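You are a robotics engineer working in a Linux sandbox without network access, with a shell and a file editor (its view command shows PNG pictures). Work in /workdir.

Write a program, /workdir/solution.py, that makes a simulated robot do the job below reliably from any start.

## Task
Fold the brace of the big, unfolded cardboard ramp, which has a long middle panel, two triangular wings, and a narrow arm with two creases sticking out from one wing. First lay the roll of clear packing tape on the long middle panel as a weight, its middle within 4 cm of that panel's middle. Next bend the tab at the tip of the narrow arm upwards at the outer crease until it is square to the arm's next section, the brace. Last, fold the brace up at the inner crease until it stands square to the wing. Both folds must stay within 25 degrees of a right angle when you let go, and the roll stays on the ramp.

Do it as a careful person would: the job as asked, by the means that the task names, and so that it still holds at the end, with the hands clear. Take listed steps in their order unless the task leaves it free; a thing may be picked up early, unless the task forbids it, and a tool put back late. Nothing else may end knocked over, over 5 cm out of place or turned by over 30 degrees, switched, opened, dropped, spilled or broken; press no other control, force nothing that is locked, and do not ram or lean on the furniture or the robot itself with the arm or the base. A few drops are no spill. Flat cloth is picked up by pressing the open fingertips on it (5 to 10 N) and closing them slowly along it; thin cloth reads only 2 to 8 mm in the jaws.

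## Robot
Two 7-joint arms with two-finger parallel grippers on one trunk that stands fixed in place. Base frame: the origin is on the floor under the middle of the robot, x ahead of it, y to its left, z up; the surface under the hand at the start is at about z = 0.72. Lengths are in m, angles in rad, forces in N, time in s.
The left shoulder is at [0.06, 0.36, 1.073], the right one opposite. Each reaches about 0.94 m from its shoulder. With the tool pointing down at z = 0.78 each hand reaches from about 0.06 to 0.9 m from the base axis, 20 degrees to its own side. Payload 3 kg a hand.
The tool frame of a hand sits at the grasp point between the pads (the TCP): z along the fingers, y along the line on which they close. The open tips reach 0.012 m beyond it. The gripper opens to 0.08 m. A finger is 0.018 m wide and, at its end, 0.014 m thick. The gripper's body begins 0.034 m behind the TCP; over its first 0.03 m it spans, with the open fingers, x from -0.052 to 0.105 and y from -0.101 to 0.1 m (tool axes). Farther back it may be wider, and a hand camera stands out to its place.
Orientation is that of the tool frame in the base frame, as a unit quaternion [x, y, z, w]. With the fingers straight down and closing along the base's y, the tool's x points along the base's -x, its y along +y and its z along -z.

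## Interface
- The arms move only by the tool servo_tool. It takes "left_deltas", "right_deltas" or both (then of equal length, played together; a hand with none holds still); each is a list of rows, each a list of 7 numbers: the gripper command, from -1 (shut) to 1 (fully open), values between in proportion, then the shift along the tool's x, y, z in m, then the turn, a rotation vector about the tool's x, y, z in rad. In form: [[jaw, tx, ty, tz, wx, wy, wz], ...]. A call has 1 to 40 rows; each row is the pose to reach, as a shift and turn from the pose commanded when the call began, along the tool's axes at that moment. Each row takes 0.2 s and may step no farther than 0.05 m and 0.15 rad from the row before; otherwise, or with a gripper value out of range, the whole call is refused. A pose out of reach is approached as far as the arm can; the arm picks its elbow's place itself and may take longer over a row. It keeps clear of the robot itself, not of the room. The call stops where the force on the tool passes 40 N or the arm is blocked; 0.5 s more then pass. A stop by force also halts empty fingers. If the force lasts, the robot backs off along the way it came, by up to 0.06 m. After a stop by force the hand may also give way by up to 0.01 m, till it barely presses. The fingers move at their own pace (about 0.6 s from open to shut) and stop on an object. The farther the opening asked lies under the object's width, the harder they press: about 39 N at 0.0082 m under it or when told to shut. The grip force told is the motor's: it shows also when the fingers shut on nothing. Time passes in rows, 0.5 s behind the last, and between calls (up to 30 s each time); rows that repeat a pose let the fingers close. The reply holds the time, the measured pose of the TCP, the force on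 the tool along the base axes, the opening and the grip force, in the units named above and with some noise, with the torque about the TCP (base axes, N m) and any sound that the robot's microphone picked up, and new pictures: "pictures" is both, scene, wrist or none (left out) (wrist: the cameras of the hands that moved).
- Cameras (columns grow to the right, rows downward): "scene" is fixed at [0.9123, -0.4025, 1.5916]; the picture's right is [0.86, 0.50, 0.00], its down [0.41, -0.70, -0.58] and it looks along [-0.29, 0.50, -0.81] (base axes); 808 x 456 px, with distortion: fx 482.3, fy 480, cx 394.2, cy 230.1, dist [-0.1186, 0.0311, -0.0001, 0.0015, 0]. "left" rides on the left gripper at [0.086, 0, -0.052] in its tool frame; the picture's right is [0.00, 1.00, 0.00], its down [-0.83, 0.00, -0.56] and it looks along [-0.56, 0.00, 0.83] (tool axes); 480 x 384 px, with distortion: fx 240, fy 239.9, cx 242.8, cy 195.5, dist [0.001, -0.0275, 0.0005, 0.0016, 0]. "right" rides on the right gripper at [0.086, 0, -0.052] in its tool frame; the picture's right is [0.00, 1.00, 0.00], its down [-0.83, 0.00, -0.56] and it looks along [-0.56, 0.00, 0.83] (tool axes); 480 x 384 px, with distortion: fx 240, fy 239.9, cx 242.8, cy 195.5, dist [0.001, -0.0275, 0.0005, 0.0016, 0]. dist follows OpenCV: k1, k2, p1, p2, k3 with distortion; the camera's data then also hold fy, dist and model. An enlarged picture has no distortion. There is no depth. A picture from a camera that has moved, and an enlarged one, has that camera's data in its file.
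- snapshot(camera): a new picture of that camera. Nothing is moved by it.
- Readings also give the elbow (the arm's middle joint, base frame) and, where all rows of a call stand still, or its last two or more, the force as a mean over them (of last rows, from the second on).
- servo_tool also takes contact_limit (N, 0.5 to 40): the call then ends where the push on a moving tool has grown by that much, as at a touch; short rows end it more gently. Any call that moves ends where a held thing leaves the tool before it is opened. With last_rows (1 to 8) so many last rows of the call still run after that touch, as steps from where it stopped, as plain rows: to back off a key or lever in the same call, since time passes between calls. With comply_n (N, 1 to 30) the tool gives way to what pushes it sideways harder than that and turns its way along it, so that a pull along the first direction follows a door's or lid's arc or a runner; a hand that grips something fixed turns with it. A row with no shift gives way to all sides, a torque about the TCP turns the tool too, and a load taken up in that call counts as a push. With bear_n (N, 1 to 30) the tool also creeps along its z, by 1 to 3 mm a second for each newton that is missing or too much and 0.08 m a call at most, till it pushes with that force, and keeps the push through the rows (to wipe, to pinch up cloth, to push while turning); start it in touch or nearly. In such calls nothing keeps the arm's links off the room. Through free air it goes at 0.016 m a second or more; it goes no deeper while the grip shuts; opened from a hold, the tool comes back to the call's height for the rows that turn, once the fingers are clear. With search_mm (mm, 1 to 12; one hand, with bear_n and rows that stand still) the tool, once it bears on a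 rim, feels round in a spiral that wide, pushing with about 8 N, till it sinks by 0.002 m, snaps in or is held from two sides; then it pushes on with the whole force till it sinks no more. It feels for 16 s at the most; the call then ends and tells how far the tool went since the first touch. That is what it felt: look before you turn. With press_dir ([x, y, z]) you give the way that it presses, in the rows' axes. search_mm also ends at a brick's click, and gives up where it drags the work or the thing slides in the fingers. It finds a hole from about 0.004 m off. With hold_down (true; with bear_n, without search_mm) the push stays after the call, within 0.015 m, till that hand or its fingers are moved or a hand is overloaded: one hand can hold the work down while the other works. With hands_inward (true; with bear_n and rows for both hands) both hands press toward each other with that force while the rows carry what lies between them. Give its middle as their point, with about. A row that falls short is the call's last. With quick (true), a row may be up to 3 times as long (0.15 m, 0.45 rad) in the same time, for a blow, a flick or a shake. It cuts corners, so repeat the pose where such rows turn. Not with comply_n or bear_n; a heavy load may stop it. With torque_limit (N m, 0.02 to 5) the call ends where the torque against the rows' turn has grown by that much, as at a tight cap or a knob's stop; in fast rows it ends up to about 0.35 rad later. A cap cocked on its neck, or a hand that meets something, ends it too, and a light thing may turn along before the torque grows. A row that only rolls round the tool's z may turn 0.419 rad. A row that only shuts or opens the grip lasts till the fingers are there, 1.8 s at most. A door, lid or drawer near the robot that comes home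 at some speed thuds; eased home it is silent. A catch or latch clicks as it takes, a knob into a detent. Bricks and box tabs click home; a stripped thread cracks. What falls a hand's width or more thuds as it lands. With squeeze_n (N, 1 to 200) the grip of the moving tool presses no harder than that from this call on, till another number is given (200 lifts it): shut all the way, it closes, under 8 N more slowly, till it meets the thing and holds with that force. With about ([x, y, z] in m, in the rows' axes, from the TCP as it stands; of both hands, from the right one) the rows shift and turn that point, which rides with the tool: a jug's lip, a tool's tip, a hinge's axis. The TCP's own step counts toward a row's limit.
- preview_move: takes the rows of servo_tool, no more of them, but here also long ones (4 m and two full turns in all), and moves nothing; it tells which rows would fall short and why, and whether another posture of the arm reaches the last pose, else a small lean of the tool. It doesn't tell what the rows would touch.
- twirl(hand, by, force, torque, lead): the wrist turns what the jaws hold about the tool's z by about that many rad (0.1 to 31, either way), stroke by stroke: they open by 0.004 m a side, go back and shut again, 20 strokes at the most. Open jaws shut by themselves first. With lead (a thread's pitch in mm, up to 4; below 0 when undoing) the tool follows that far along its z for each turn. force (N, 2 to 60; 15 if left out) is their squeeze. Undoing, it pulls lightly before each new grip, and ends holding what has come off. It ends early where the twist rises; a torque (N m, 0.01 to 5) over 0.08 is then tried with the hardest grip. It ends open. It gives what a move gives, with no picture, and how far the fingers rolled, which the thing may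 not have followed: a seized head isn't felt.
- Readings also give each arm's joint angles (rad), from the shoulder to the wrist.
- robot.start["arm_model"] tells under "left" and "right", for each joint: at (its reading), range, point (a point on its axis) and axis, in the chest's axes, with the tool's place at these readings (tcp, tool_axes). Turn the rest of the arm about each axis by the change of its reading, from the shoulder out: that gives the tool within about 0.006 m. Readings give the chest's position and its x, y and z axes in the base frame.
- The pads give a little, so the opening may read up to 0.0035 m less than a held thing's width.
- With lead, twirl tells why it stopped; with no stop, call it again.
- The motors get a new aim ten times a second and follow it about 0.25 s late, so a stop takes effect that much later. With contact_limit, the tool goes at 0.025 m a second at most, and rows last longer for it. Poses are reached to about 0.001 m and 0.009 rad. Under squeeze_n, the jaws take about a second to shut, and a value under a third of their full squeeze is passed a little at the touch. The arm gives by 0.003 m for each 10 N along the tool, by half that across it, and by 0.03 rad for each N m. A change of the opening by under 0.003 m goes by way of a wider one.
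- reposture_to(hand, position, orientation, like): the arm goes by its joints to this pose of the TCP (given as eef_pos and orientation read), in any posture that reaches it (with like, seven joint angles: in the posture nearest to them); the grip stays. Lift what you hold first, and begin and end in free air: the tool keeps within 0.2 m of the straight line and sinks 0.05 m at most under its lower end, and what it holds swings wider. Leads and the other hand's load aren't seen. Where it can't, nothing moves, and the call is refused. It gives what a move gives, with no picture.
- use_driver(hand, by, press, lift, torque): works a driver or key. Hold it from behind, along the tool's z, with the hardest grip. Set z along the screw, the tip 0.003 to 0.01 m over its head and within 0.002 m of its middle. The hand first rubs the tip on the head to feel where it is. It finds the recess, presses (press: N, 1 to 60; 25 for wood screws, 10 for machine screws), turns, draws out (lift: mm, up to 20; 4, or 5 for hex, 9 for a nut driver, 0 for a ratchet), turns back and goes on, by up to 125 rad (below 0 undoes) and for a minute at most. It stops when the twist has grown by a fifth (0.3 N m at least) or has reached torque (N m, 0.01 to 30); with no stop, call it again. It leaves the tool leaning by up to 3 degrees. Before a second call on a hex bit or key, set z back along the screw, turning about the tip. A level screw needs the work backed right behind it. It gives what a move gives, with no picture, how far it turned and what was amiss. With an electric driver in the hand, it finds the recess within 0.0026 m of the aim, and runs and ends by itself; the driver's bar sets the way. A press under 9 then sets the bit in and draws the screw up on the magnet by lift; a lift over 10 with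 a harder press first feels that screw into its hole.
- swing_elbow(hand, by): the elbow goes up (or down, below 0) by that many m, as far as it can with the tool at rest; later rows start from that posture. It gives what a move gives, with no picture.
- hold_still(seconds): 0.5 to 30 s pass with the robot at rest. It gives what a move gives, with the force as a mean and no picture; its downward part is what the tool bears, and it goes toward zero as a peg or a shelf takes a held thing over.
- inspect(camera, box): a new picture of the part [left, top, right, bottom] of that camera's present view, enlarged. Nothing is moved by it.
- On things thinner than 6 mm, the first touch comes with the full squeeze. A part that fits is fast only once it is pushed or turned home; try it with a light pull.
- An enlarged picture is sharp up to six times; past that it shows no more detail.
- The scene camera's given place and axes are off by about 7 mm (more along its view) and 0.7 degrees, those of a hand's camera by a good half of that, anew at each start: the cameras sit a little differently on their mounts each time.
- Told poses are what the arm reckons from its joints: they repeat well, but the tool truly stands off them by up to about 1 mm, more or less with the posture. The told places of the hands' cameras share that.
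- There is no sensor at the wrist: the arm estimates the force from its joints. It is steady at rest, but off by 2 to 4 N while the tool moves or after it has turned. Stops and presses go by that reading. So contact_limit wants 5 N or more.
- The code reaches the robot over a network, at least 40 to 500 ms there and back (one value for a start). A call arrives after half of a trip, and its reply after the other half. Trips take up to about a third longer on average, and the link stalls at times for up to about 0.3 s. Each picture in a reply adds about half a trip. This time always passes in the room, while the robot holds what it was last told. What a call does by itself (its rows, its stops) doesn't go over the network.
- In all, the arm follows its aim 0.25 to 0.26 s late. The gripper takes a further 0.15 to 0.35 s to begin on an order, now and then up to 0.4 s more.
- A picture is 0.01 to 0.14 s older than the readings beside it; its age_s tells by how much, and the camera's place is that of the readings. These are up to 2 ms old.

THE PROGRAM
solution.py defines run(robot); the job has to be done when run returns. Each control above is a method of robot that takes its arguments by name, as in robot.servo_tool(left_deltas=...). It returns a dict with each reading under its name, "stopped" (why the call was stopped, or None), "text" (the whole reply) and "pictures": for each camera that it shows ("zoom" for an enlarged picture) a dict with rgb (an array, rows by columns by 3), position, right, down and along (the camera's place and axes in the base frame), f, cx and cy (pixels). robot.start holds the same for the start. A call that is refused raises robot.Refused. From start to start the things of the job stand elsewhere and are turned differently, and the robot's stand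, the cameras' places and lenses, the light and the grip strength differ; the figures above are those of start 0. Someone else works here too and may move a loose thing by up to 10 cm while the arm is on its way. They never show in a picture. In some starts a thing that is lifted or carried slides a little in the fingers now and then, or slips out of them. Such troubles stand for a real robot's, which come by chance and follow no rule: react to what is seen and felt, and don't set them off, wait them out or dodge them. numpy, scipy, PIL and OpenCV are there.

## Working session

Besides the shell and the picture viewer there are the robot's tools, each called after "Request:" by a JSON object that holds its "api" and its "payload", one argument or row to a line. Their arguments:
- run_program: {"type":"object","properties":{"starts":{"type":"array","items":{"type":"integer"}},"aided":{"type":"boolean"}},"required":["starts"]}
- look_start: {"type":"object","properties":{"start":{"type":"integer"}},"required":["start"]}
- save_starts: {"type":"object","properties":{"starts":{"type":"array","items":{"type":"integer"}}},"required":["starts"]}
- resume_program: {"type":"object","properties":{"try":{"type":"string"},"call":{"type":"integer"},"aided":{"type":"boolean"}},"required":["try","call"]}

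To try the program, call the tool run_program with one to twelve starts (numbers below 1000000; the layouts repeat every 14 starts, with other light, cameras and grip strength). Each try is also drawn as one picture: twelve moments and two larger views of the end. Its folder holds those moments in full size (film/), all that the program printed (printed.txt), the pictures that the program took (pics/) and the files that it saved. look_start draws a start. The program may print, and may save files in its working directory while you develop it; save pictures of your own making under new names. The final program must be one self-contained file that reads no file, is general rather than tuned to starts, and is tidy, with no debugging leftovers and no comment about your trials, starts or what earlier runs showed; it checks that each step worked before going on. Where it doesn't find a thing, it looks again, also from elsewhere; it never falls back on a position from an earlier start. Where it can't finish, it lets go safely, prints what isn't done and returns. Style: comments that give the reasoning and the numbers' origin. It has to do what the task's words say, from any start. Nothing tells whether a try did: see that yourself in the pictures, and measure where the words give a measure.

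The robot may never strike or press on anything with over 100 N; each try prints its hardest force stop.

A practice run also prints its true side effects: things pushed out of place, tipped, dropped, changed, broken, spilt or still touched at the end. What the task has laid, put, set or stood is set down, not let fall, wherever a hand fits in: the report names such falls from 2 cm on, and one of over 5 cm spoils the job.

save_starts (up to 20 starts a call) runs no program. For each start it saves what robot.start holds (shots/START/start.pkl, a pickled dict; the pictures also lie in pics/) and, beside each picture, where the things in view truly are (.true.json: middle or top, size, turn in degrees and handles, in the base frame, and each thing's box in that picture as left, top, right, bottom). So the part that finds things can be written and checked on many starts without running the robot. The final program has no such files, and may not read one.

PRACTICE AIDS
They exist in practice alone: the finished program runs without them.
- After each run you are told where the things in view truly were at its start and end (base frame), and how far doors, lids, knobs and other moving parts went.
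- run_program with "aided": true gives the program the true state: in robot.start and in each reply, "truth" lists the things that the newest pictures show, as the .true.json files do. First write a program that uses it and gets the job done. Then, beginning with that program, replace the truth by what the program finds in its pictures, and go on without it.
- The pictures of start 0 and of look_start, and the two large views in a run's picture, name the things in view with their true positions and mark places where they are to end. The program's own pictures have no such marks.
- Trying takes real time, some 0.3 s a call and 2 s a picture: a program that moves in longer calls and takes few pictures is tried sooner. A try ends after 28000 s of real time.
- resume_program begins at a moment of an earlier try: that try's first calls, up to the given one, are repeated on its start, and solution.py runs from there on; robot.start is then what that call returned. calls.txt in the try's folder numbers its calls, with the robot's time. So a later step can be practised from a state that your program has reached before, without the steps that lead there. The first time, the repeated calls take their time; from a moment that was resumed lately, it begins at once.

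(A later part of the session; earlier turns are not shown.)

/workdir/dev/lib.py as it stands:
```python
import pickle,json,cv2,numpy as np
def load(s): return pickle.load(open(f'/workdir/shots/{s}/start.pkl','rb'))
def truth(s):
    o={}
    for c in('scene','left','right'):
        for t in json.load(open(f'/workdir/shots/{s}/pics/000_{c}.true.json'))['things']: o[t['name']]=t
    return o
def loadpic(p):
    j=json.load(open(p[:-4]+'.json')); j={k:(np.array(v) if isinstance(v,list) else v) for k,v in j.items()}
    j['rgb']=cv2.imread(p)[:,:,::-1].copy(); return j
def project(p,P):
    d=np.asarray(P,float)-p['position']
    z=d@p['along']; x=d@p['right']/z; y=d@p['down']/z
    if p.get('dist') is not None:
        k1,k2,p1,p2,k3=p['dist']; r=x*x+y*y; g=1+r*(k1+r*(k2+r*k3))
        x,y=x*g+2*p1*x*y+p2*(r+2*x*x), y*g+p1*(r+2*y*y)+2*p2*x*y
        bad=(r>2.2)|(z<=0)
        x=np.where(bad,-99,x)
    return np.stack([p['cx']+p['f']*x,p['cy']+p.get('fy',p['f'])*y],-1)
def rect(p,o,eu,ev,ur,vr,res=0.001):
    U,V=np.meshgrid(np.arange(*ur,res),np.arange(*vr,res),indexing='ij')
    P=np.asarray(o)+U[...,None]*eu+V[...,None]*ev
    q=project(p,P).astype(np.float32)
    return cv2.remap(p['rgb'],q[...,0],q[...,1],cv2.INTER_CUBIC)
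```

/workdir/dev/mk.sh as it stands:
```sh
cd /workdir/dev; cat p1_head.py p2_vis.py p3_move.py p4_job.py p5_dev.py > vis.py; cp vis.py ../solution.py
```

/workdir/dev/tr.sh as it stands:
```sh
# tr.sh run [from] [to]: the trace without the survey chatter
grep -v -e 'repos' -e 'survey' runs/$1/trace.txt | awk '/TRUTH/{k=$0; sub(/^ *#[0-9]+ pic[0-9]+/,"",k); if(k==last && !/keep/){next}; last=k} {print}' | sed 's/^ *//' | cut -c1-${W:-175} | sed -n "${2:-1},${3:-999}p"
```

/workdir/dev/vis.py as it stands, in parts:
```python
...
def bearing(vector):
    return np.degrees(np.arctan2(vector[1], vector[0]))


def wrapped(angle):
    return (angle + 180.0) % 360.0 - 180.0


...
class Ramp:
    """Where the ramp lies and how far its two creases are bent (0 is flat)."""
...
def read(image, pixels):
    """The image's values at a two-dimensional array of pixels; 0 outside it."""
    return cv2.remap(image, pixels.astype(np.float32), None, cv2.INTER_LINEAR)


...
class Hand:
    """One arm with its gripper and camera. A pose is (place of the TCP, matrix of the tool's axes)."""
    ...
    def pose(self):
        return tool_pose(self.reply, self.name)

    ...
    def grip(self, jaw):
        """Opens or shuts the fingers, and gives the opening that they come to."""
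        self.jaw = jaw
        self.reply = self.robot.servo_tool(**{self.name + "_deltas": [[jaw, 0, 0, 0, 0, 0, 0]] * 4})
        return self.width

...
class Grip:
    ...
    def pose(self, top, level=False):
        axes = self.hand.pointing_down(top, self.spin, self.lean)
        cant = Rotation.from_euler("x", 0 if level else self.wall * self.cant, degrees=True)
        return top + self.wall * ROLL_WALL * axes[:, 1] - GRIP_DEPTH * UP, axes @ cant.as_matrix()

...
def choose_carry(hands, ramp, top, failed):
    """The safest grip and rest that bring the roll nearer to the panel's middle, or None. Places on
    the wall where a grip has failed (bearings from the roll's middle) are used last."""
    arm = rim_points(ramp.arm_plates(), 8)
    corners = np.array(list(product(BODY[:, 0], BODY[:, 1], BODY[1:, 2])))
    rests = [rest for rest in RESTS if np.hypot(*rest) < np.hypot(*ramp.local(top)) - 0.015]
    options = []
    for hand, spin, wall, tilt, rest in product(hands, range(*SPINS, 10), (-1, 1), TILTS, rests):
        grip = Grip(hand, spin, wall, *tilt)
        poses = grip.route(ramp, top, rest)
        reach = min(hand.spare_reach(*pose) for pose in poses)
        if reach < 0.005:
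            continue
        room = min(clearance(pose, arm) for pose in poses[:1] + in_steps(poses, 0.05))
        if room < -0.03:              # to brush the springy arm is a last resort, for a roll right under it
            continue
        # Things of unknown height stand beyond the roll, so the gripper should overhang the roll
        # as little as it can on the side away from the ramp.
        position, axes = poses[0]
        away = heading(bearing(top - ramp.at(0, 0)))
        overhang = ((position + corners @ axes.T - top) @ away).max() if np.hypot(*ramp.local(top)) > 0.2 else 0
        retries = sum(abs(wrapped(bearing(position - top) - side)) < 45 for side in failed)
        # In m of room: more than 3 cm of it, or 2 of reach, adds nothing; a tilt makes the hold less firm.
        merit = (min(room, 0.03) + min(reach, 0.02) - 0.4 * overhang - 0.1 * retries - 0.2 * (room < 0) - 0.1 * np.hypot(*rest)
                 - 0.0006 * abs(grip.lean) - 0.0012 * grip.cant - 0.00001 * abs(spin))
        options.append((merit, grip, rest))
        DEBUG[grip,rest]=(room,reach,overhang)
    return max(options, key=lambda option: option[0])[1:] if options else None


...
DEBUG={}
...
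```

Request:
{"api": "run_program", "payload": {
  "starts": [0,1,8,12],
  "aided": true
}}

```text
start 0: the program ran to its end; ended at 193 s after 94 calls; force stops 0; side effects: none; picture: runs/013_start0/film.png
truly, at the start (base frame, m): packing tape roll middle [0.817, -0.09, 0.744], turned -96.0 degrees; cardboard ramp middle [0.755, 0.212, 0.736], turned -83.0 degrees; brace tab middle [0.633, -0.108, 0.8], turned to 24.0 degrees (shut 0.0, open 90.0); ramp brace middle [0.622, -0.022, 0.75], turned to 16.8 degrees (shut 0.0, open 90.0); tape machine cover middle [0.513, -0.405, 0.799], turned to -0.0 degrees (shut 0.0, open 105.0); pencil middle [0.58, -0.265, 0.724], turned 7.0 degrees; golf ball middle [0.749, -0.342, 0.745], turned -90.0 degrees; tape machine lever middle [0.568, -0.495, 0.833], turned to -0.0 degrees (shut 0.0, open 65.0); cardboard strip middle [0.725, -0.285, 0.722], turned 3.0 degrees; tape machine middle [0.558, -0.405, 0.76], turned -90.0 degrees; part-used tape roll middle [0.511, -0.405, 0.764], turned -60.0 degrees; golf ball middle [0.762, -0.388, 0.745], turned -90.0 degrees; tub lid middle [0.755, -0.365, 0.729], turned -90.0 degrees; cutting board middle [0.63, 0.151, 0.726], turned -88.0 degrees; steel ruler middle [0.606, 0.358, 0.721], turned -180.0 degrees; plain ramp side middle [0.704, 0.289, 0.733], turned to -0.0 degrees (shut 0.0, open 90.0)
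truly, at the end (base frame, m): packing tape roll middle [0.758, 0.206, 0.762], turned -71.0 degrees; cardboard ramp middle [0.755, 0.208, 0.736], turned -83.0 degrees; brace tab middle [0.612, 0.066, 0.84], turned to 89.0 degrees (shut 0.0, open 90.0); ramp brace middle [0.617, 0.015, 0.786], turned to 85.0 degrees (shut 0.0, open 90.0); tape machine lever middle [0.568, -0.495, 0.833], turned to -0.0 degrees (shut 0.0, open 65.0); tape machine cover middle [0.513, -0.405, 0.799], turned to -0.0 degrees (shut 0.0, open 105.0); part-used tape roll middle [0.511, -0.405, 0.764], turned -60.0 degrees; loose tape end middle [0.778, 0.274, 0.762], turned to 0.0 degrees (shut -12.0, open 100.0); glue gun switch middle [0.561, -0.628, 0.83], slid to 0.0 (shut 0.0, open 0.007); tape machine middle [0.558, -0.405, 0.76], turned -90.0 degrees; plain ramp side middle [0.705, 0.286, 0.733], turned to 0.0 degrees (shut 0.0, open 90.0); cutting board middle [0.63, 0.151, 0.726], turned -88.0 degrees; braced ramp side middle [0.686, 0.108, 0.734], turned to 0.0 degrees (shut 0.0, open 90.0); glue stick in the gun middle [0.533, -0.677, 0.825], slid to 0.0 (shut 0.0, open 0.055); hot glue gun middle [0.578, -0.6, 0.774], turned 60.0 degrees; glue gun trigger middle [0.572, -0.61, 0.763], turned to -0.0 degrees (shut 0.0, open 20.0)
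truly, parts that move: brace tab turns from 0 (shut) to 90 (open) degrees: 24 at the start, 23.3 to 91.4 on the way, 89 at the end; ramp brace turns from 0 (shut) to 90 (open) degrees: 16.8 at the start, 16.2 to 85 on the way, 85 at the end; tape machine cover turns from 0 (shut) to 105 (open) degrees: -0 at the start, -0 to -0 on the way, -0 at the end; tape machine lever turns from 0 (shut) to 65 (open) degrees: -0 at the start, -0 to -0 on the way, -0 at the end; plain ramp side turns from 0 (shut) to 90 (open) degrees: -0 at the start, -0 to -0 on the way, 0 at the end; glue gun trigger turns from 0 (shut) to 20 (open) degrees: -0 at the start, -0 to -0 on the way, -0 at the end; braced ramp side turns from 0 (shut) to 90 (open) degrees: 0 at the start, 0 to 0 on the way, 0 at the end; loose tape end turns from -12 (shut) to 100 (open) degrees: 0 at the start, -0.1 to 0 on the way, 0 at the end
Roll 30.7 cm from the panel's middle, tab at 23, brace at 18 degrees.
Roll 9.7 cm from the panel's middle, tab at 23, brace at 18 degrees.
Roll 0.4 cm from the panel's middle, tab at 22, brace at 18 degrees.
Roll 0.6 cm from the panel's middle, tab at 89, brace at 19 degrees.
Roll 0.4 cm from the panel's middle, tab at 86, brace at 85 degrees.
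Done.

start 1: the program ran to its end; ended at 182 s after 75 calls; force stops 0; side effects: none; picture: runs/013_start1/film.png
truly, at the start (base frame, m): packing tape roll middle [0.68, -0.05, 0.744], turned -98.0 degrees; cardboard ramp middle [0.655, 0.262, 0.736], turned -83.0 degrees; brace tab middle [0.533, -0.058, 0.8], turned to 24.0 degrees (shut 0.0, open 90.0); ramp brace middle [0.522, 0.028, 0.75], turned to 16.8 degrees (shut 0.0, open 90.0); braced ramp side middle [0.586, 0.161, 0.734], turned to 0.0 degrees (shut 0.0, open 90.0); cutting board middle [0.53, 0.201, 0.726], turned -88.0 degrees; golf ball middle [0.649, -0.292, 0.745], turned -90.0 degrees; cardboard strip middle [0.625, -0.235, 0.722], turned 3.0 degrees; plain ramp side middle [0.604, 0.339, 0.733], turned to -0.0 degrees (shut 0.0, open 90.0); golf ball middle [0.662, -0.338, 0.745], turned -90.0 degrees; tub lid middle [0.655, -0.315, 0.729], turned -90.0 degrees; pencil middle [0.48, -0.215, 0.724], turned 7.0 degrees; loose tape end middle [0.729, 0.002, 0.744], turned to 0.0 degrees (shut -12.0, open 100.0); tape machine cover middle [0.413, -0.355, 0.799], turned to -0.0 degrees (shut 0.0, open 105.0); steel ruler middle [0.506, 0.408, 0.721], turned -180.0 degrees; tape machine middle [0.458, -0.355, 0.76], turned -90.0 degrees
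truly, at the end (base frame, m): packing tape roll middle [0.652, 0.264, 0.762], turned -73.0 degrees; cardboard ramp middle [0.654, 0.263, 0.736], turned -83.0 degrees; brace tab middle [0.511, 0.119, 0.84], turned to 90.1 degrees (shut 0.0, open 90.0); ramp brace middle [0.516, 0.069, 0.786], turned to 84.4 degrees (shut 0.0, open 90.0); tape machine lever middle [0.468, -0.445, 0.833], turned to -0.0 degrees (shut 0.0, open 65.0); glue gun switch middle [0.462, -0.578, 0.83], slid to 0.0 (shut 0.0, open 0.007); tape machine cover middle [0.413, -0.355, 0.799], turned to -0.0 degrees (shut 0.0, open 105.0); glue stick in the gun middle [0.433, -0.627, 0.825], slid to 0.0 (shut 0.0, open 0.055); hot glue gun middle [0.478, -0.55, 0.774], turned 60.0 degrees; tape machine middle [0.458, -0.355, 0.76], turned -90.0 degrees; loose tape end middle [0.675, 0.33, 0.762], turned to -2.0 degrees (shut -12.0, open 100.0); glue gun trigger middle [0.472, -0.56, 0.763], turned to -0.0 degrees (shut 0.0, open 20.0); plain ramp side middle [0.604, 0.34, 0.733], turned to 0.0 degrees (shut 0.0, open 90.0); cutting board middle [0.53, 0.201, 0.726], turned -88.0 degrees; braced ramp side middle [0.585, 0.163, 0.734], turned to 0.0 degrees (shut 0.0, open 90.0); steel ruler middle [0.506, 0.408, 0.721], turned -180.0 degrees
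truly, parts that move: brace tab turns from 0 (shut) to 90 (open) degrees: 24 at the start, 22.7 to 91.4 on the way, 90.1 at the end; ramp brace turns from 0 (shut) to 90 (open) degrees: 16.8 at the start, 16 to 84.4 on the way, 84.4 at the end; braced ramp side turns from 0 (shut) to 90 (open) degrees: 0 at the start, 0 to 0 on the way, 0 at the end; plain ramp side turns from 0 (shut) to 90 (open) degrees: -0 at the start, -0 to -0 on the way, 0 at the end; loose tape end turns from -12 (shut) to 100 (open) degrees: 0 at the start, -2 to 0 on the way, -2 at the end; tape machine cover turns from 0 (shut) to 105 (open) degrees: -0 at the start, -0 to -0 on the way, -0 at the end; tape machine lever turns from 0 (shut) to 65 (open) degrees: -0 at the start, -0 to -0 on the way, -0 at the end; glue stick in the gun slides from 0 (shut) to 55 (open) mm: 0 at the start, 0 to 0 on the way, 0 at the end
Roll 31.3 cm from the panel's middle, tab at 23, brace at 17 degrees.
Roll 0.2 cm from the panel's middle, tab at 22, brace at 18 degrees.
Roll 0.5 cm from the panel's middle, tab at 90, brace at 18 degrees.
Roll 0.2 cm from the panel's middle, tab at 88, brace at 84 degrees.
Done.

start 8: the program ran to its end; ended at 257 s after 107 calls; force stops 0; side effects: none; picture: runs/013_start8/film.png
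truly, at the start (base frame, m): packing tape roll middle [0.896, -0.202, 0.744], turned 6.0 degrees; cardboard ramp middle [0.755, 0.162, 0.736], turned -83.0 degrees; brace tab middle [0.633, -0.158, 0.8], turned to 24.0 degrees (shut 0.0, open 90.0); ramp brace middle [0.622, -0.072, 0.75], turned to 16.8 degrees (shut 0.0, open 90.0); tape machine cover middle [0.513, -0.455, 0.799], turned to -0.0 degrees (shut 0.0, open 105.0); pencil middle [0.58, -0.315, 0.724], turned 7.0 degrees; part-used tape roll middle [0.511, -0.455, 0.764], turned -60.0 degrees; tape machine middle [0.558, -0.455, 0.76], turned -90.0 degrees; tape machine lever middle [0.568, -0.545, 0.833], turned to -0.0 degrees (shut 0.0, open 65.0); cutting board middle [0.63, 0.101, 0.726], turned -88.0 degrees; braced ramp side middle [0.686, 0.061, 0.734], turned to 0.0 degrees (shut 0.0, open 90.0); plain ramp side middle [0.704, 0.239, 0.733], turned to -0.0 degrees (shut 0.0, open 90.0); cardboard strip middle [0.725, -0.335, 0.722], turned 3.0 degrees; golf ball middle [0.749, -0.392, 0.745], turned -90.0 degrees; steel ruler middle [0.606, 0.308, 0.721], turned -180.0 degrees; golf ball middle [0.762, -0.438, 0.745], turned -90.0 degrees
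truly, at the end (base frame, m): packing tape roll middle [0.761, 0.158, 0.762], turned 32.0 degrees; cardboard ramp middle [0.76, 0.161, 0.736], turned -84.0 degrees; brace tab middle [0.614, 0.019, 0.841], turned to 89.4 degrees (shut 0.0, open 90.0); ramp brace middle [0.619, -0.031, 0.786], turned to 84.3 degrees (shut 0.0, open 90.0); tape machine cover middle [0.513, -0.455, 0.799], turned to -0.0 degrees (shut 0.0, open 105.0); tape machine lever middle [0.568, -0.545, 0.833], turned to -0.0 degrees (shut 0.0, open 65.0); loose tape end middle [0.69, 0.162, 0.762], turned to 0.7 degrees (shut -12.0, open 100.0); part-used tape roll middle [0.511, -0.455, 0.764], turned -60.0 degrees; tape machine middle [0.558, -0.455, 0.76], turned -90.0 degrees; plain ramp side middle [0.711, 0.239, 0.733], turned to 0.0 degrees (shut 0.0, open 90.0); braced ramp side middle [0.689, 0.061, 0.734], turned to 0.0 degrees (shut 0.0, open 90.0); cutting board middle [0.63, 0.101, 0.726], turned -88.0 degrees; glue gun switch middle [0.561, -0.678, 0.83], slid to 0.0 (shut 0.0, open 0.007); steel ruler middle [0.606, 0.308, 0.721], turned -180.0 degrees; pencil middle [0.58, -0.315, 0.724], turned 7.0 degrees; hot glue gun middle [0.578, -0.65, 0.774], turned 60.0 degrees
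truly, parts that move: brace tab turns from 0 (shut) to 90 (open) degrees: 24 at the start, 22.6 to 92.1 on the way, 89.4 at the end; ramp brace turns from 0 (shut) to 90 (open) degrees: 16.8 at the start, 16.2 to 84.3 on the way, 84.3 at the end; tape machine cover turns from 0 (shut) to 105 (open) degrees: -0 at the start, -0 to -0 on the way, -0 at the end; tape machine lever turns from 0 (shut) to 65 (open) degrees: -0 at the start, -0 to -0 on the way, -0 at the end; braced ramp side turns from 0 (shut) to 90 (open) degrees: 0 at the start, 0 to 0.1 on the way, 0 at the end; plain ramp side turns from 0 (shut) to 90 (open) degrees: -0 at the start, -0 to -0 on the way, 0 at the end; glue gun switch slides from 0 (shut) to 7 (open) mm: 0 at the start, 0 to 0 on the way, 0 at the end; glue stick in the gun slides from 0 (shut) to 55 (open) mm: 0 at the start, 0 to 0 on the way, 0 at the end
Roll 39.1 cm from the panel's middle, tab at 24, brace at 17 degrees.
The roll is not where it was; looking again.
Roll 35.5 cm from the panel's middle, tab at 24, brace at 18 degrees.
Roll 9.8 cm from the panel's middle, tab at 24, brace at 17 degrees.
Roll 0.6 cm from the panel's middle, tab at 22, brace at 18 degrees.
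Roll 0.2 cm from the panel's middle, tab at 90, brace at 18 degrees.
Roll 0.5 cm from the panel's middle, tab at 87, brace at 84 degrees.
Done.

start 12: the program ran to its end; ended at 335 s after 166 calls; force stops 0; side effects: none; picture: runs/013_start12/film.png
truly, at the start (base frame, m): packing tape roll middle [0.845, -0.174, 0.744], turned 76.0 degrees; cardboard ramp middle [0.755, 0.212, 0.736], turned -83.0 degrees; brace tab middle [0.633, -0.108, 0.8], turned to 24.0 degrees (shut 0.0, open 90.0); ramp brace middle [0.622, -0.022, 0.75], turned to 16.8 degrees (shut 0.0, open 90.0); tape machine cover middle [0.513, -0.405, 0.799], turned to -0.0 degrees (shut 0.0, open 105.0); pencil middle [0.58, -0.265, 0.724], turned 7.0 degrees; tape machine middle [0.558, -0.405, 0.76], turned -90.0 degrees; tape machine lever middle [0.568, -0.495, 0.833], turned to -0.0 degrees (shut 0.0, open 65.0); cardboard strip middle [0.725, -0.285, 0.722], turned 3.0 degrees; golf ball middle [0.749, -0.342, 0.745], turned -90.0 degrees; loose tape end middle [0.791, -0.22, 0.744], turned to 0.0 degrees (shut -12.0, open 100.0); golf ball middle [0.762, -0.388, 0.745], turned -90.0 degrees; tub lid middle [0.755, -0.365, 0.729], turned -90.0 degrees; cutting board middle [0.63, 0.152, 0.726], turned -87.0 degrees; braced ramp side middle [0.686, 0.112, 0.734], turned to 0.0 degrees (shut 0.0, open 90.0); steel ruler middle [0.606, 0.358, 0.721], turned -179.0 degrees
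truly, at the end (base frame, m): packing tape roll middle [0.756, 0.214, 0.762], turned 108.0 degrees; cardboard ramp middle [0.755, 0.213, 0.736], turned -83.0 degrees; brace tab middle [0.612, 0.07, 0.84], turned to 89.4 degrees (shut 0.0, open 90.0); ramp brace middle [0.617, 0.02, 0.786], turned to 84.6 degrees (shut 0.0, open 90.0); tape machine lever middle [0.568, -0.495, 0.833], turned to -0.0 degrees (shut 0.0, open 65.0); tape machine cover middle [0.513, -0.405, 0.799], turned to -0.0 degrees (shut 0.0, open 105.0); glue gun switch middle [0.562, -0.628, 0.83], slid to 0.0 (shut 0.0, open 0.007); loose tape end middle [0.779, 0.135, 0.762], turned to 93.3 degrees (shut -12.0, open 100.0); tape machine middle [0.558, -0.405, 0.76], turned -90.0 degrees; plain ramp side middle [0.705, 0.291, 0.733], turned to 0.0 degrees (shut 0.0, open 90.0); cutting board middle [0.63, 0.152, 0.726], turned -88.0 degrees; braced ramp side middle [0.686, 0.113, 0.734], turned to 0.0 degrees (shut 0.0, open 90.0); glue stick in the gun middle [0.533, -0.677, 0.825], slid to 0.0 (shut 0.0, open 0.055); hot glue gun middle [0.578, -0.6, 0.774], turned 60.0 degrees; steel ruler middle [0.606, 0.358, 0.721], turned -179.0 degrees; glue gun trigger middle [0.572, -0.61, 0.763], turned to -0.0 degrees (shut 0.0, open 20.0)
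truly, parts that move: brace tab turns from 0 (shut) to 90 (open) degrees: 24 at the start, 22.8 to 91.8 on the way, 89.4 at the end; ramp brace turns from 0 (shut) to 90 (open) degrees: 16.8 at the start, 15.7 to 84.8 on the way, 84.6 at the end; tape machine cover turns from 0 (shut) to 105 (open) degrees: -0 at the start, -0 to -0 on the way, -0 at the end; tape machine lever turns from 0 (shut) to 65 (open) degrees: -0 at the start, -0 to -0 on the way, -0 at the end; loose tape end turns from -12 (shut) to 100 (open) degrees: 0 at the start, -12 to 93.5 on the way, 93.3 at the end; braced ramp side turns from 0 (shut) to 90 (open) degrees: 0 at the start, 0 to 0.1 on the way, 0 at the end; glue stick in the gun slides from 0 (shut) to 55 (open) mm: 0 at the start, 0 to 0 on the way, 0 at the end; glue gun trigger turns from 0 (shut) to 20 (open) degrees: -0 at the start, -0 to -0 on the way, -0 at the end
Roll 39.8 cm from the panel's middle, tab at 23, brace at 17 degrees.
The roll is not where it was; looking again.
Roll 36.6 cm from the panel's middle, tab at 23, brace at 17 degrees.
The fingers did not get round the roll's wall; trying another place on it.
Roll 36.5 cm from the panel's middle, tab at 24, brace at 17 degrees.
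The fingers did not get round the roll's wall; trying another place on it.
Roll 36.5 cm from the panel's middle, tab at 23, brace at 17 degrees.
The fingers did not get round the roll's wall; trying another place on it.
Roll 36.4 cm from the panel's middle, tab at 24, brace at 17 degrees.
The roll slipped out of the fingers.
Roll 33.6 cm from the panel's middle, tab at 24, brace at 17 degrees.
Roll 9.3 cm from the panel's middle, tab at 24, brace at 17 degrees.
Roll 0.2 cm from the panel's middle, tab at 23, brace at 17 degrees.
Roll 1.1 cm from the panel's middle, tab at 90, brace at 17 degrees.
Roll 0.3 cm from the panel's middle, tab at 86, brace at 85 degrees.
Done.
```

```bash
cd /workdir; W=150 sh dev/tr.sh 013_start12 4 70 | grep -v -e ' 1.0[23][0-9]*\] ' -e '^Roll' -e '^roll' | sed 's/TRUTH.*roll/roll/'; grep -h still runs/013_*/trace.txt | awk '{gsub(/[][,]/,""); printf "%.2f/%.2f ", $2,$3}'; cd dev; python3 - <<'E'
import pickle
log=pickle.load(open('../runs/013_start12/log.pkl','rb'));last=None
for i,e in enumerate(log[:36]):
    T=e[1];k=(T['packing tape roll']['centre'],T['packing tape roll']['yaw'],T['loose tape end']['now'])
    if k!=last: print(i,list(e[0]),*k)
    last=k
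E
```

```text
grip right 190 -1 10 0 (-0.05, -0.085) [0.054 0.022 0.064]
#15 servo right t35 [0.834, -0.1319, 0.8092] [ 0.2  1.1  0.2  1.1 -0.2  0.8 -3.2] w 0.0481 F [2.7, -0.7, -2.1] 
#16 pic7 roll [0.892, -0.133, 0.744] 0 tail -1.1
hover [ 0.8862 -0.1356  0.7652] (72, 72, array([-0.006 ,  0.0079]))
The roll is not where it was; looking again.
#17 servo right t37 [0.8341, -0.1322, 0.8089] [ 0.2  1.1  0.2  1.1 -0.2  0.8 -3.2] w 0.0481 F [3.1, -0.6, -1.9] 
#21 pic8 roll [0.913, -0.114, 0.744] 0 tail -1.4
grip right -80 -1 0 23 (-0.05, -0.085) [0.023 0.009 0.052]
#28 servo right t63 [0.8786, -0.132, 0.8068] [0.3 1.2 0.  1.  0.1 0.6 1.3] w 0.0481 F [0.4, 0.7, -0.3] 
hover [ 0.9117 -0.1141  0.7652] (71, 71, array([-0.0013, -0.012 ]))
#30 servo right t66 [0.8724, -0.1341, 0.7732] [0.3 1.2 0.  1.  0.1 0.5 1.3] w 0.0479 F [-0.2, 1.5, 3.8] stopped in row 14 (right hand): the force on t
The fingers did not get round the roll's wall; trying another place on it.
#31 servo right t68 [0.872, -0.1336, 0.773] [0.3 1.2 0.  1.  0.1 0.5 1.3] w 0.0479 F [0.2, 0.7, 4.1] 
#35 pic13 roll [0.911, -0.114, 0.744] 0 tail 0.6
grip right -80 -1 0 23 (-0.05, -0.085) [0.023 0.01  0.052]
#42 servo right t92 [0.8783, -0.132, 0.808] [0.3 1.2 0.  1.  0.1 0.6 1.3] w 0.0481 F [-0.5, -0.5, 2.1] 
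hover [ 0.91   -0.1138  0.765 ] (72, 72, array([-0.0017, -0.01  ]))
#44 servo right t95 [0.8698, -0.133, 0.7732] [0.3 1.2 0.  1.  0.1 0.5 1.3] w 0.0479 F [-0.6, 0.3, 2.4] stopped in row 14 (right hand): the force on th
The fingers did not get round the roll's wall; trying another place on it.
#45 servo right t97 [0.8689, -0.1339, 0.7727] [0.3 1.2 0.  1.  0.1 0.5 1.3] w 0.0479 F [-0.6, 0.0, 2.5] 
#49 pic18 roll [0.911, -0.114, 0.744] 0 tail 1.6
grip right -80 -1 0 23 (-0.05, -0.085) [0.023 0.01  0.052]
#56 servo right t120 [0.8774, -0.1322, 0.8067] [0.2 1.2 0.  1.  0.1 0.6 1.3] w 0.0481 F [0.6, 0.5, 0.1] 
hover [ 0.9096 -0.1144  0.7651] (71, 71, array([-0.0005, -0.0116]))
#58 servo right t124 [0.8702, -0.1343, 0.7729] [0.3 1.2 0.  1.  0.1 0.5 1.3] w 0.0479 F [-0.5, 1.6, 1.7] stopped in row 14 (right hand): the force on 
The fingers did not get round the roll's wall; trying another place on it.
#59 servo right t125 [0.8696, -0.1348, 0.7726] [0.3 1.2 0.  1.  0.1 0.5 1.3] w 0.0479 F [-0.7, 1.6, 2.5] 
#63 pic23 roll [0.91, -0.114, 0.744] 0 tail 1.9
grip right -80 -1 0 23 (-0.05, -0.085) [0.024 0.011 0.052]
#70 servo right t149 [0.8758, -0.1328, 0.8068] [0.3 1.2 0.  1.  0.1 0.6 1.3] w 0.0481 F [-0.1, -1.3, -1.0] 
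hover [ 0.9089 -0.1137  0.7649] (72, 72, array([-0.0007, -0.0125]))
#72 servo right t153 [0.8689, -0.1334, 0.7533] [0.3 1.3 0.  0.9 0.1 0.5 1.3] w 0.0481 F [0.4, 1.6, 0.3] 
#73 servo right t155 [0.8702, -0.1329, 0.7578] [0.3 1.3 0.  0.9 0.1 0.5 1.3] w 0.0144 F [1.1, 2.4, 7.8] 
#74 servo right t156 [0.8669, -0.1345, 0.7972] [0.3 1.2 0.  1.1 0.1 0.5 1.3] w 0.0 F [-0.8, 1.4, -1.3] 
The roll slipped out of the fingers.
#75 servo right t158 [0.8668, -0.1342, 0.7973] [0.3 1.2 0.  1.1 0.1 0.5 1.3] w 0.0485 F [-0.7, 1.3, -0.9] 
#79 pic28 roll [0.907, -0.085, 0.744] 0 tail 89.6
grip right -80 -1 0 23 (-0.05, -0.085) [0.028 0.005 0.052]
#86 servo right t182 [0.8746, -0.1039, 0.8064] [0.3 1.2 0.  0.9 0.1 0.6 1.3] w 0.0481 F [-0.2, 1.8, -0.5] 
hover [ 0.9059 -0.0847  0.7653] (70, 70, array([-0.0006, -0.01  ]))
#88 servo right t186 [0.8661, -0.1055, 0.7542] [0.3 1.3 0.  0.9 0.1 0.5 1.3] w 0.0481 F [0.6, -1.3, 0.9] 
#89 servo right t188 [0.8659, -0.1055, 0.7537] [0.3 1.3 0.  0.9 0.1 0.6 1.3] w 0.0144 F [0.1, -0.9, 0.4] 
#90 servo right t189 [0.8662, -0.1061, 0.8021] [0.3 1.2 0.  1.  0.1 0.6 1.3] w 0.0144 F [-0.2, -0.5, -2.6] 
#91 pic33 roll [0.906, -0.084, 0.811] 23 tail 93.3
PROBE [ 0.5175 45.3998  9.5001] tilt 23 bottom 0.761 w 0.0144
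#92 servo right t193 [0.6862, 0.0915, 0.8018] [0.6 1.1 0.  1.1 0.  1.  1.4] w 0.0139 F [-1.5, -1.0, -2.2] 
#93 pic34 roll [0.717, 0.124, 0.792] 1 tail 93.4
0.95/1.00 0.93/1.00 1.00/1.00 1.00/1.00 0.95/0.97 0.94/0.97 1.00/1.00 0.88/1.00 0.95/0.98 0.93/0.96 1.00/1.00 1.00/1.00 0.95/1.00 0.93/0.76 1.00/1.00 0.94/1.00 0 ['scene', 'right', 'left'] [0.845, -0.174, 0.744] 76.0 0.0
7 ['right'] [0.892, -0.133, 0.744] 76.0 -1.1
8 ['right'] [0.913, -0.114, 0.744] 76.0 -1.4
13 ['right'] [0.911, -0.114, 0.744] 76.0 0.6
18 ['right'] [0.911, -0.114, 0.744] 76.0 1.6
23 ['right'] [0.91, -0.114, 0.744] 76.0 1.9
28 ['right'] [0.907, -0.085, 0.744] 87.0 89.6
33 ['right'] [0.906, -0.084, 0.811] 91.0 93.3
34 ['right'] [0.717, 0.124, 0.792] 103.0 93.4
35 ['right'] [0.718, 0.125, 0.761] 103.0 93.4
```

```bash
cd /workdir/dev; python3 - <<'E'
s=open('p3_move.py').read()
old=s[s.index("        retries = sum("):s.index("        options.append(")]
new='''        # The loose end, 6 cm long, covers about 45 degrees of the wall.
        near_failed = sum(max(0, 1 - abs(wrapped(bearing(position - top) - side)) / 45) for side in failed)
        # In m of room: more than 3 cm of it, or 2 of reach, adds nothing; a tilt makes the hold less firm.
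        merit = (min(room, 0.03) + min(reach, 0.02) - 0.2 * (room < 0) - 0.4 * overhang - 0.1 * near_failed
                 - 0.1 * np.hypot(*rest) - 0.0006 * abs(grip.lean) - 0.0012 * grip.cant - 0.00001 * abs(spin))
'''
s=s.replace(old,new)
s=s.replace('''the wall where a grip has failed (bearings from the roll's middle) are used last."""''','''the wall near those where a grip has failed (bearings from the roll's middle) are used last."""''')
open('p3_move.py','w').write(s)
E
sh mk.sh; cd /workdir/dev; cat > t11.py <<'E'
from vis import *
from lib import load,truth
for s,top in ((12,(.911,-.114)),(8,(.896,-.202)),(8,(.93,-.2)),(4,(.92,-.15)),(7,(.686,-.161)),(3,(.81,-.119)),(12,(.718,.124)),(6,(.792,-.148))):
    d=load(s);T=truth(s);rb=type('R',(),dict(start=d));H=[Hand(rb,'left'),Hand(rb,'right')]
    c=T['cardboard ramp']['centre'];ramp=Ramp(c[0],c[1],7,16.8,24);top=np.array([*top,.768 if top[1]<0 else .786]);F=[];o=[]
    for k in range(3):
        r=choose_carry(H,ramp,top,F)
        if r is None: o.append(None);break
        g=r[0];F.append(bearing(g.pose(top)[0]-top));o.append(f"{g.hand.name[0]}{g.spin}/{g.wall}/{g.lean}/{g.cant} b{F[-1]%360:.0f} {np.round(np.array(DEBUG[r])*1e3).astype(int)}")
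    print(s,top[:2],*o,sep=' | ')
E
python3 t11.py
```

```text
12 | [ 0.911 -0.114] | r-80/-1/0/23 b206 [21 20 53] | r-110/-1/0/23 b176 [18 15 62] | r-60/-1/0/23 b226 [  7   6 102]
8 | [ 0.896 -0.202] | r190/-1/18/0 b111 [58  7 56] | r-80/-1/0/15 b201 [12 36 52] | r160/1/18/0 b261 [ 28  12 171]
8 | [ 0.93 -0.2 ] | r-80/-1/0/23 b200 [19 21 55] | r-110/-1/0/23 b170 [14 16 62] | r-60/-1/0/23 b220 [ 7  8 89]
4 | [ 0.92 -0.15] | r-80/-1/0/23 b204 [25 20 54] | r-110/-1/0/23 b174 [24 15 62] | r-60/-1/0/23 b224 [16  7 91]
7 | [ 0.686 -0.161] | r160/-1/-10/0 b88 [11 40 57] | r160/1/-10/0 b268 [ 11  37 147] | r190/-1/-10/0 b118 [ 2 28 71]
3 | [ 0.81  -0.119] | r0/1/-10/0 b108 [32 40 56] | r-90/-1/0/0 b198 [12 55 53] | r-50/1/-18/0 b58 [28  7 66]
12 | [0.718 0.124] | l0/-1/0/0 b250 [44 88  0] | l0/1/0/0 b70 [67 88  0] | l-50/-1/0/0 b300 [32 55  0]
6 | [ 0.792 -0.148] | r180/-1/0/0 b106 [61 26 58] | r-110/-1/-18/0 b176 [12 43 54] | r-60/1/-18/0 b46 [23 12 63]
```

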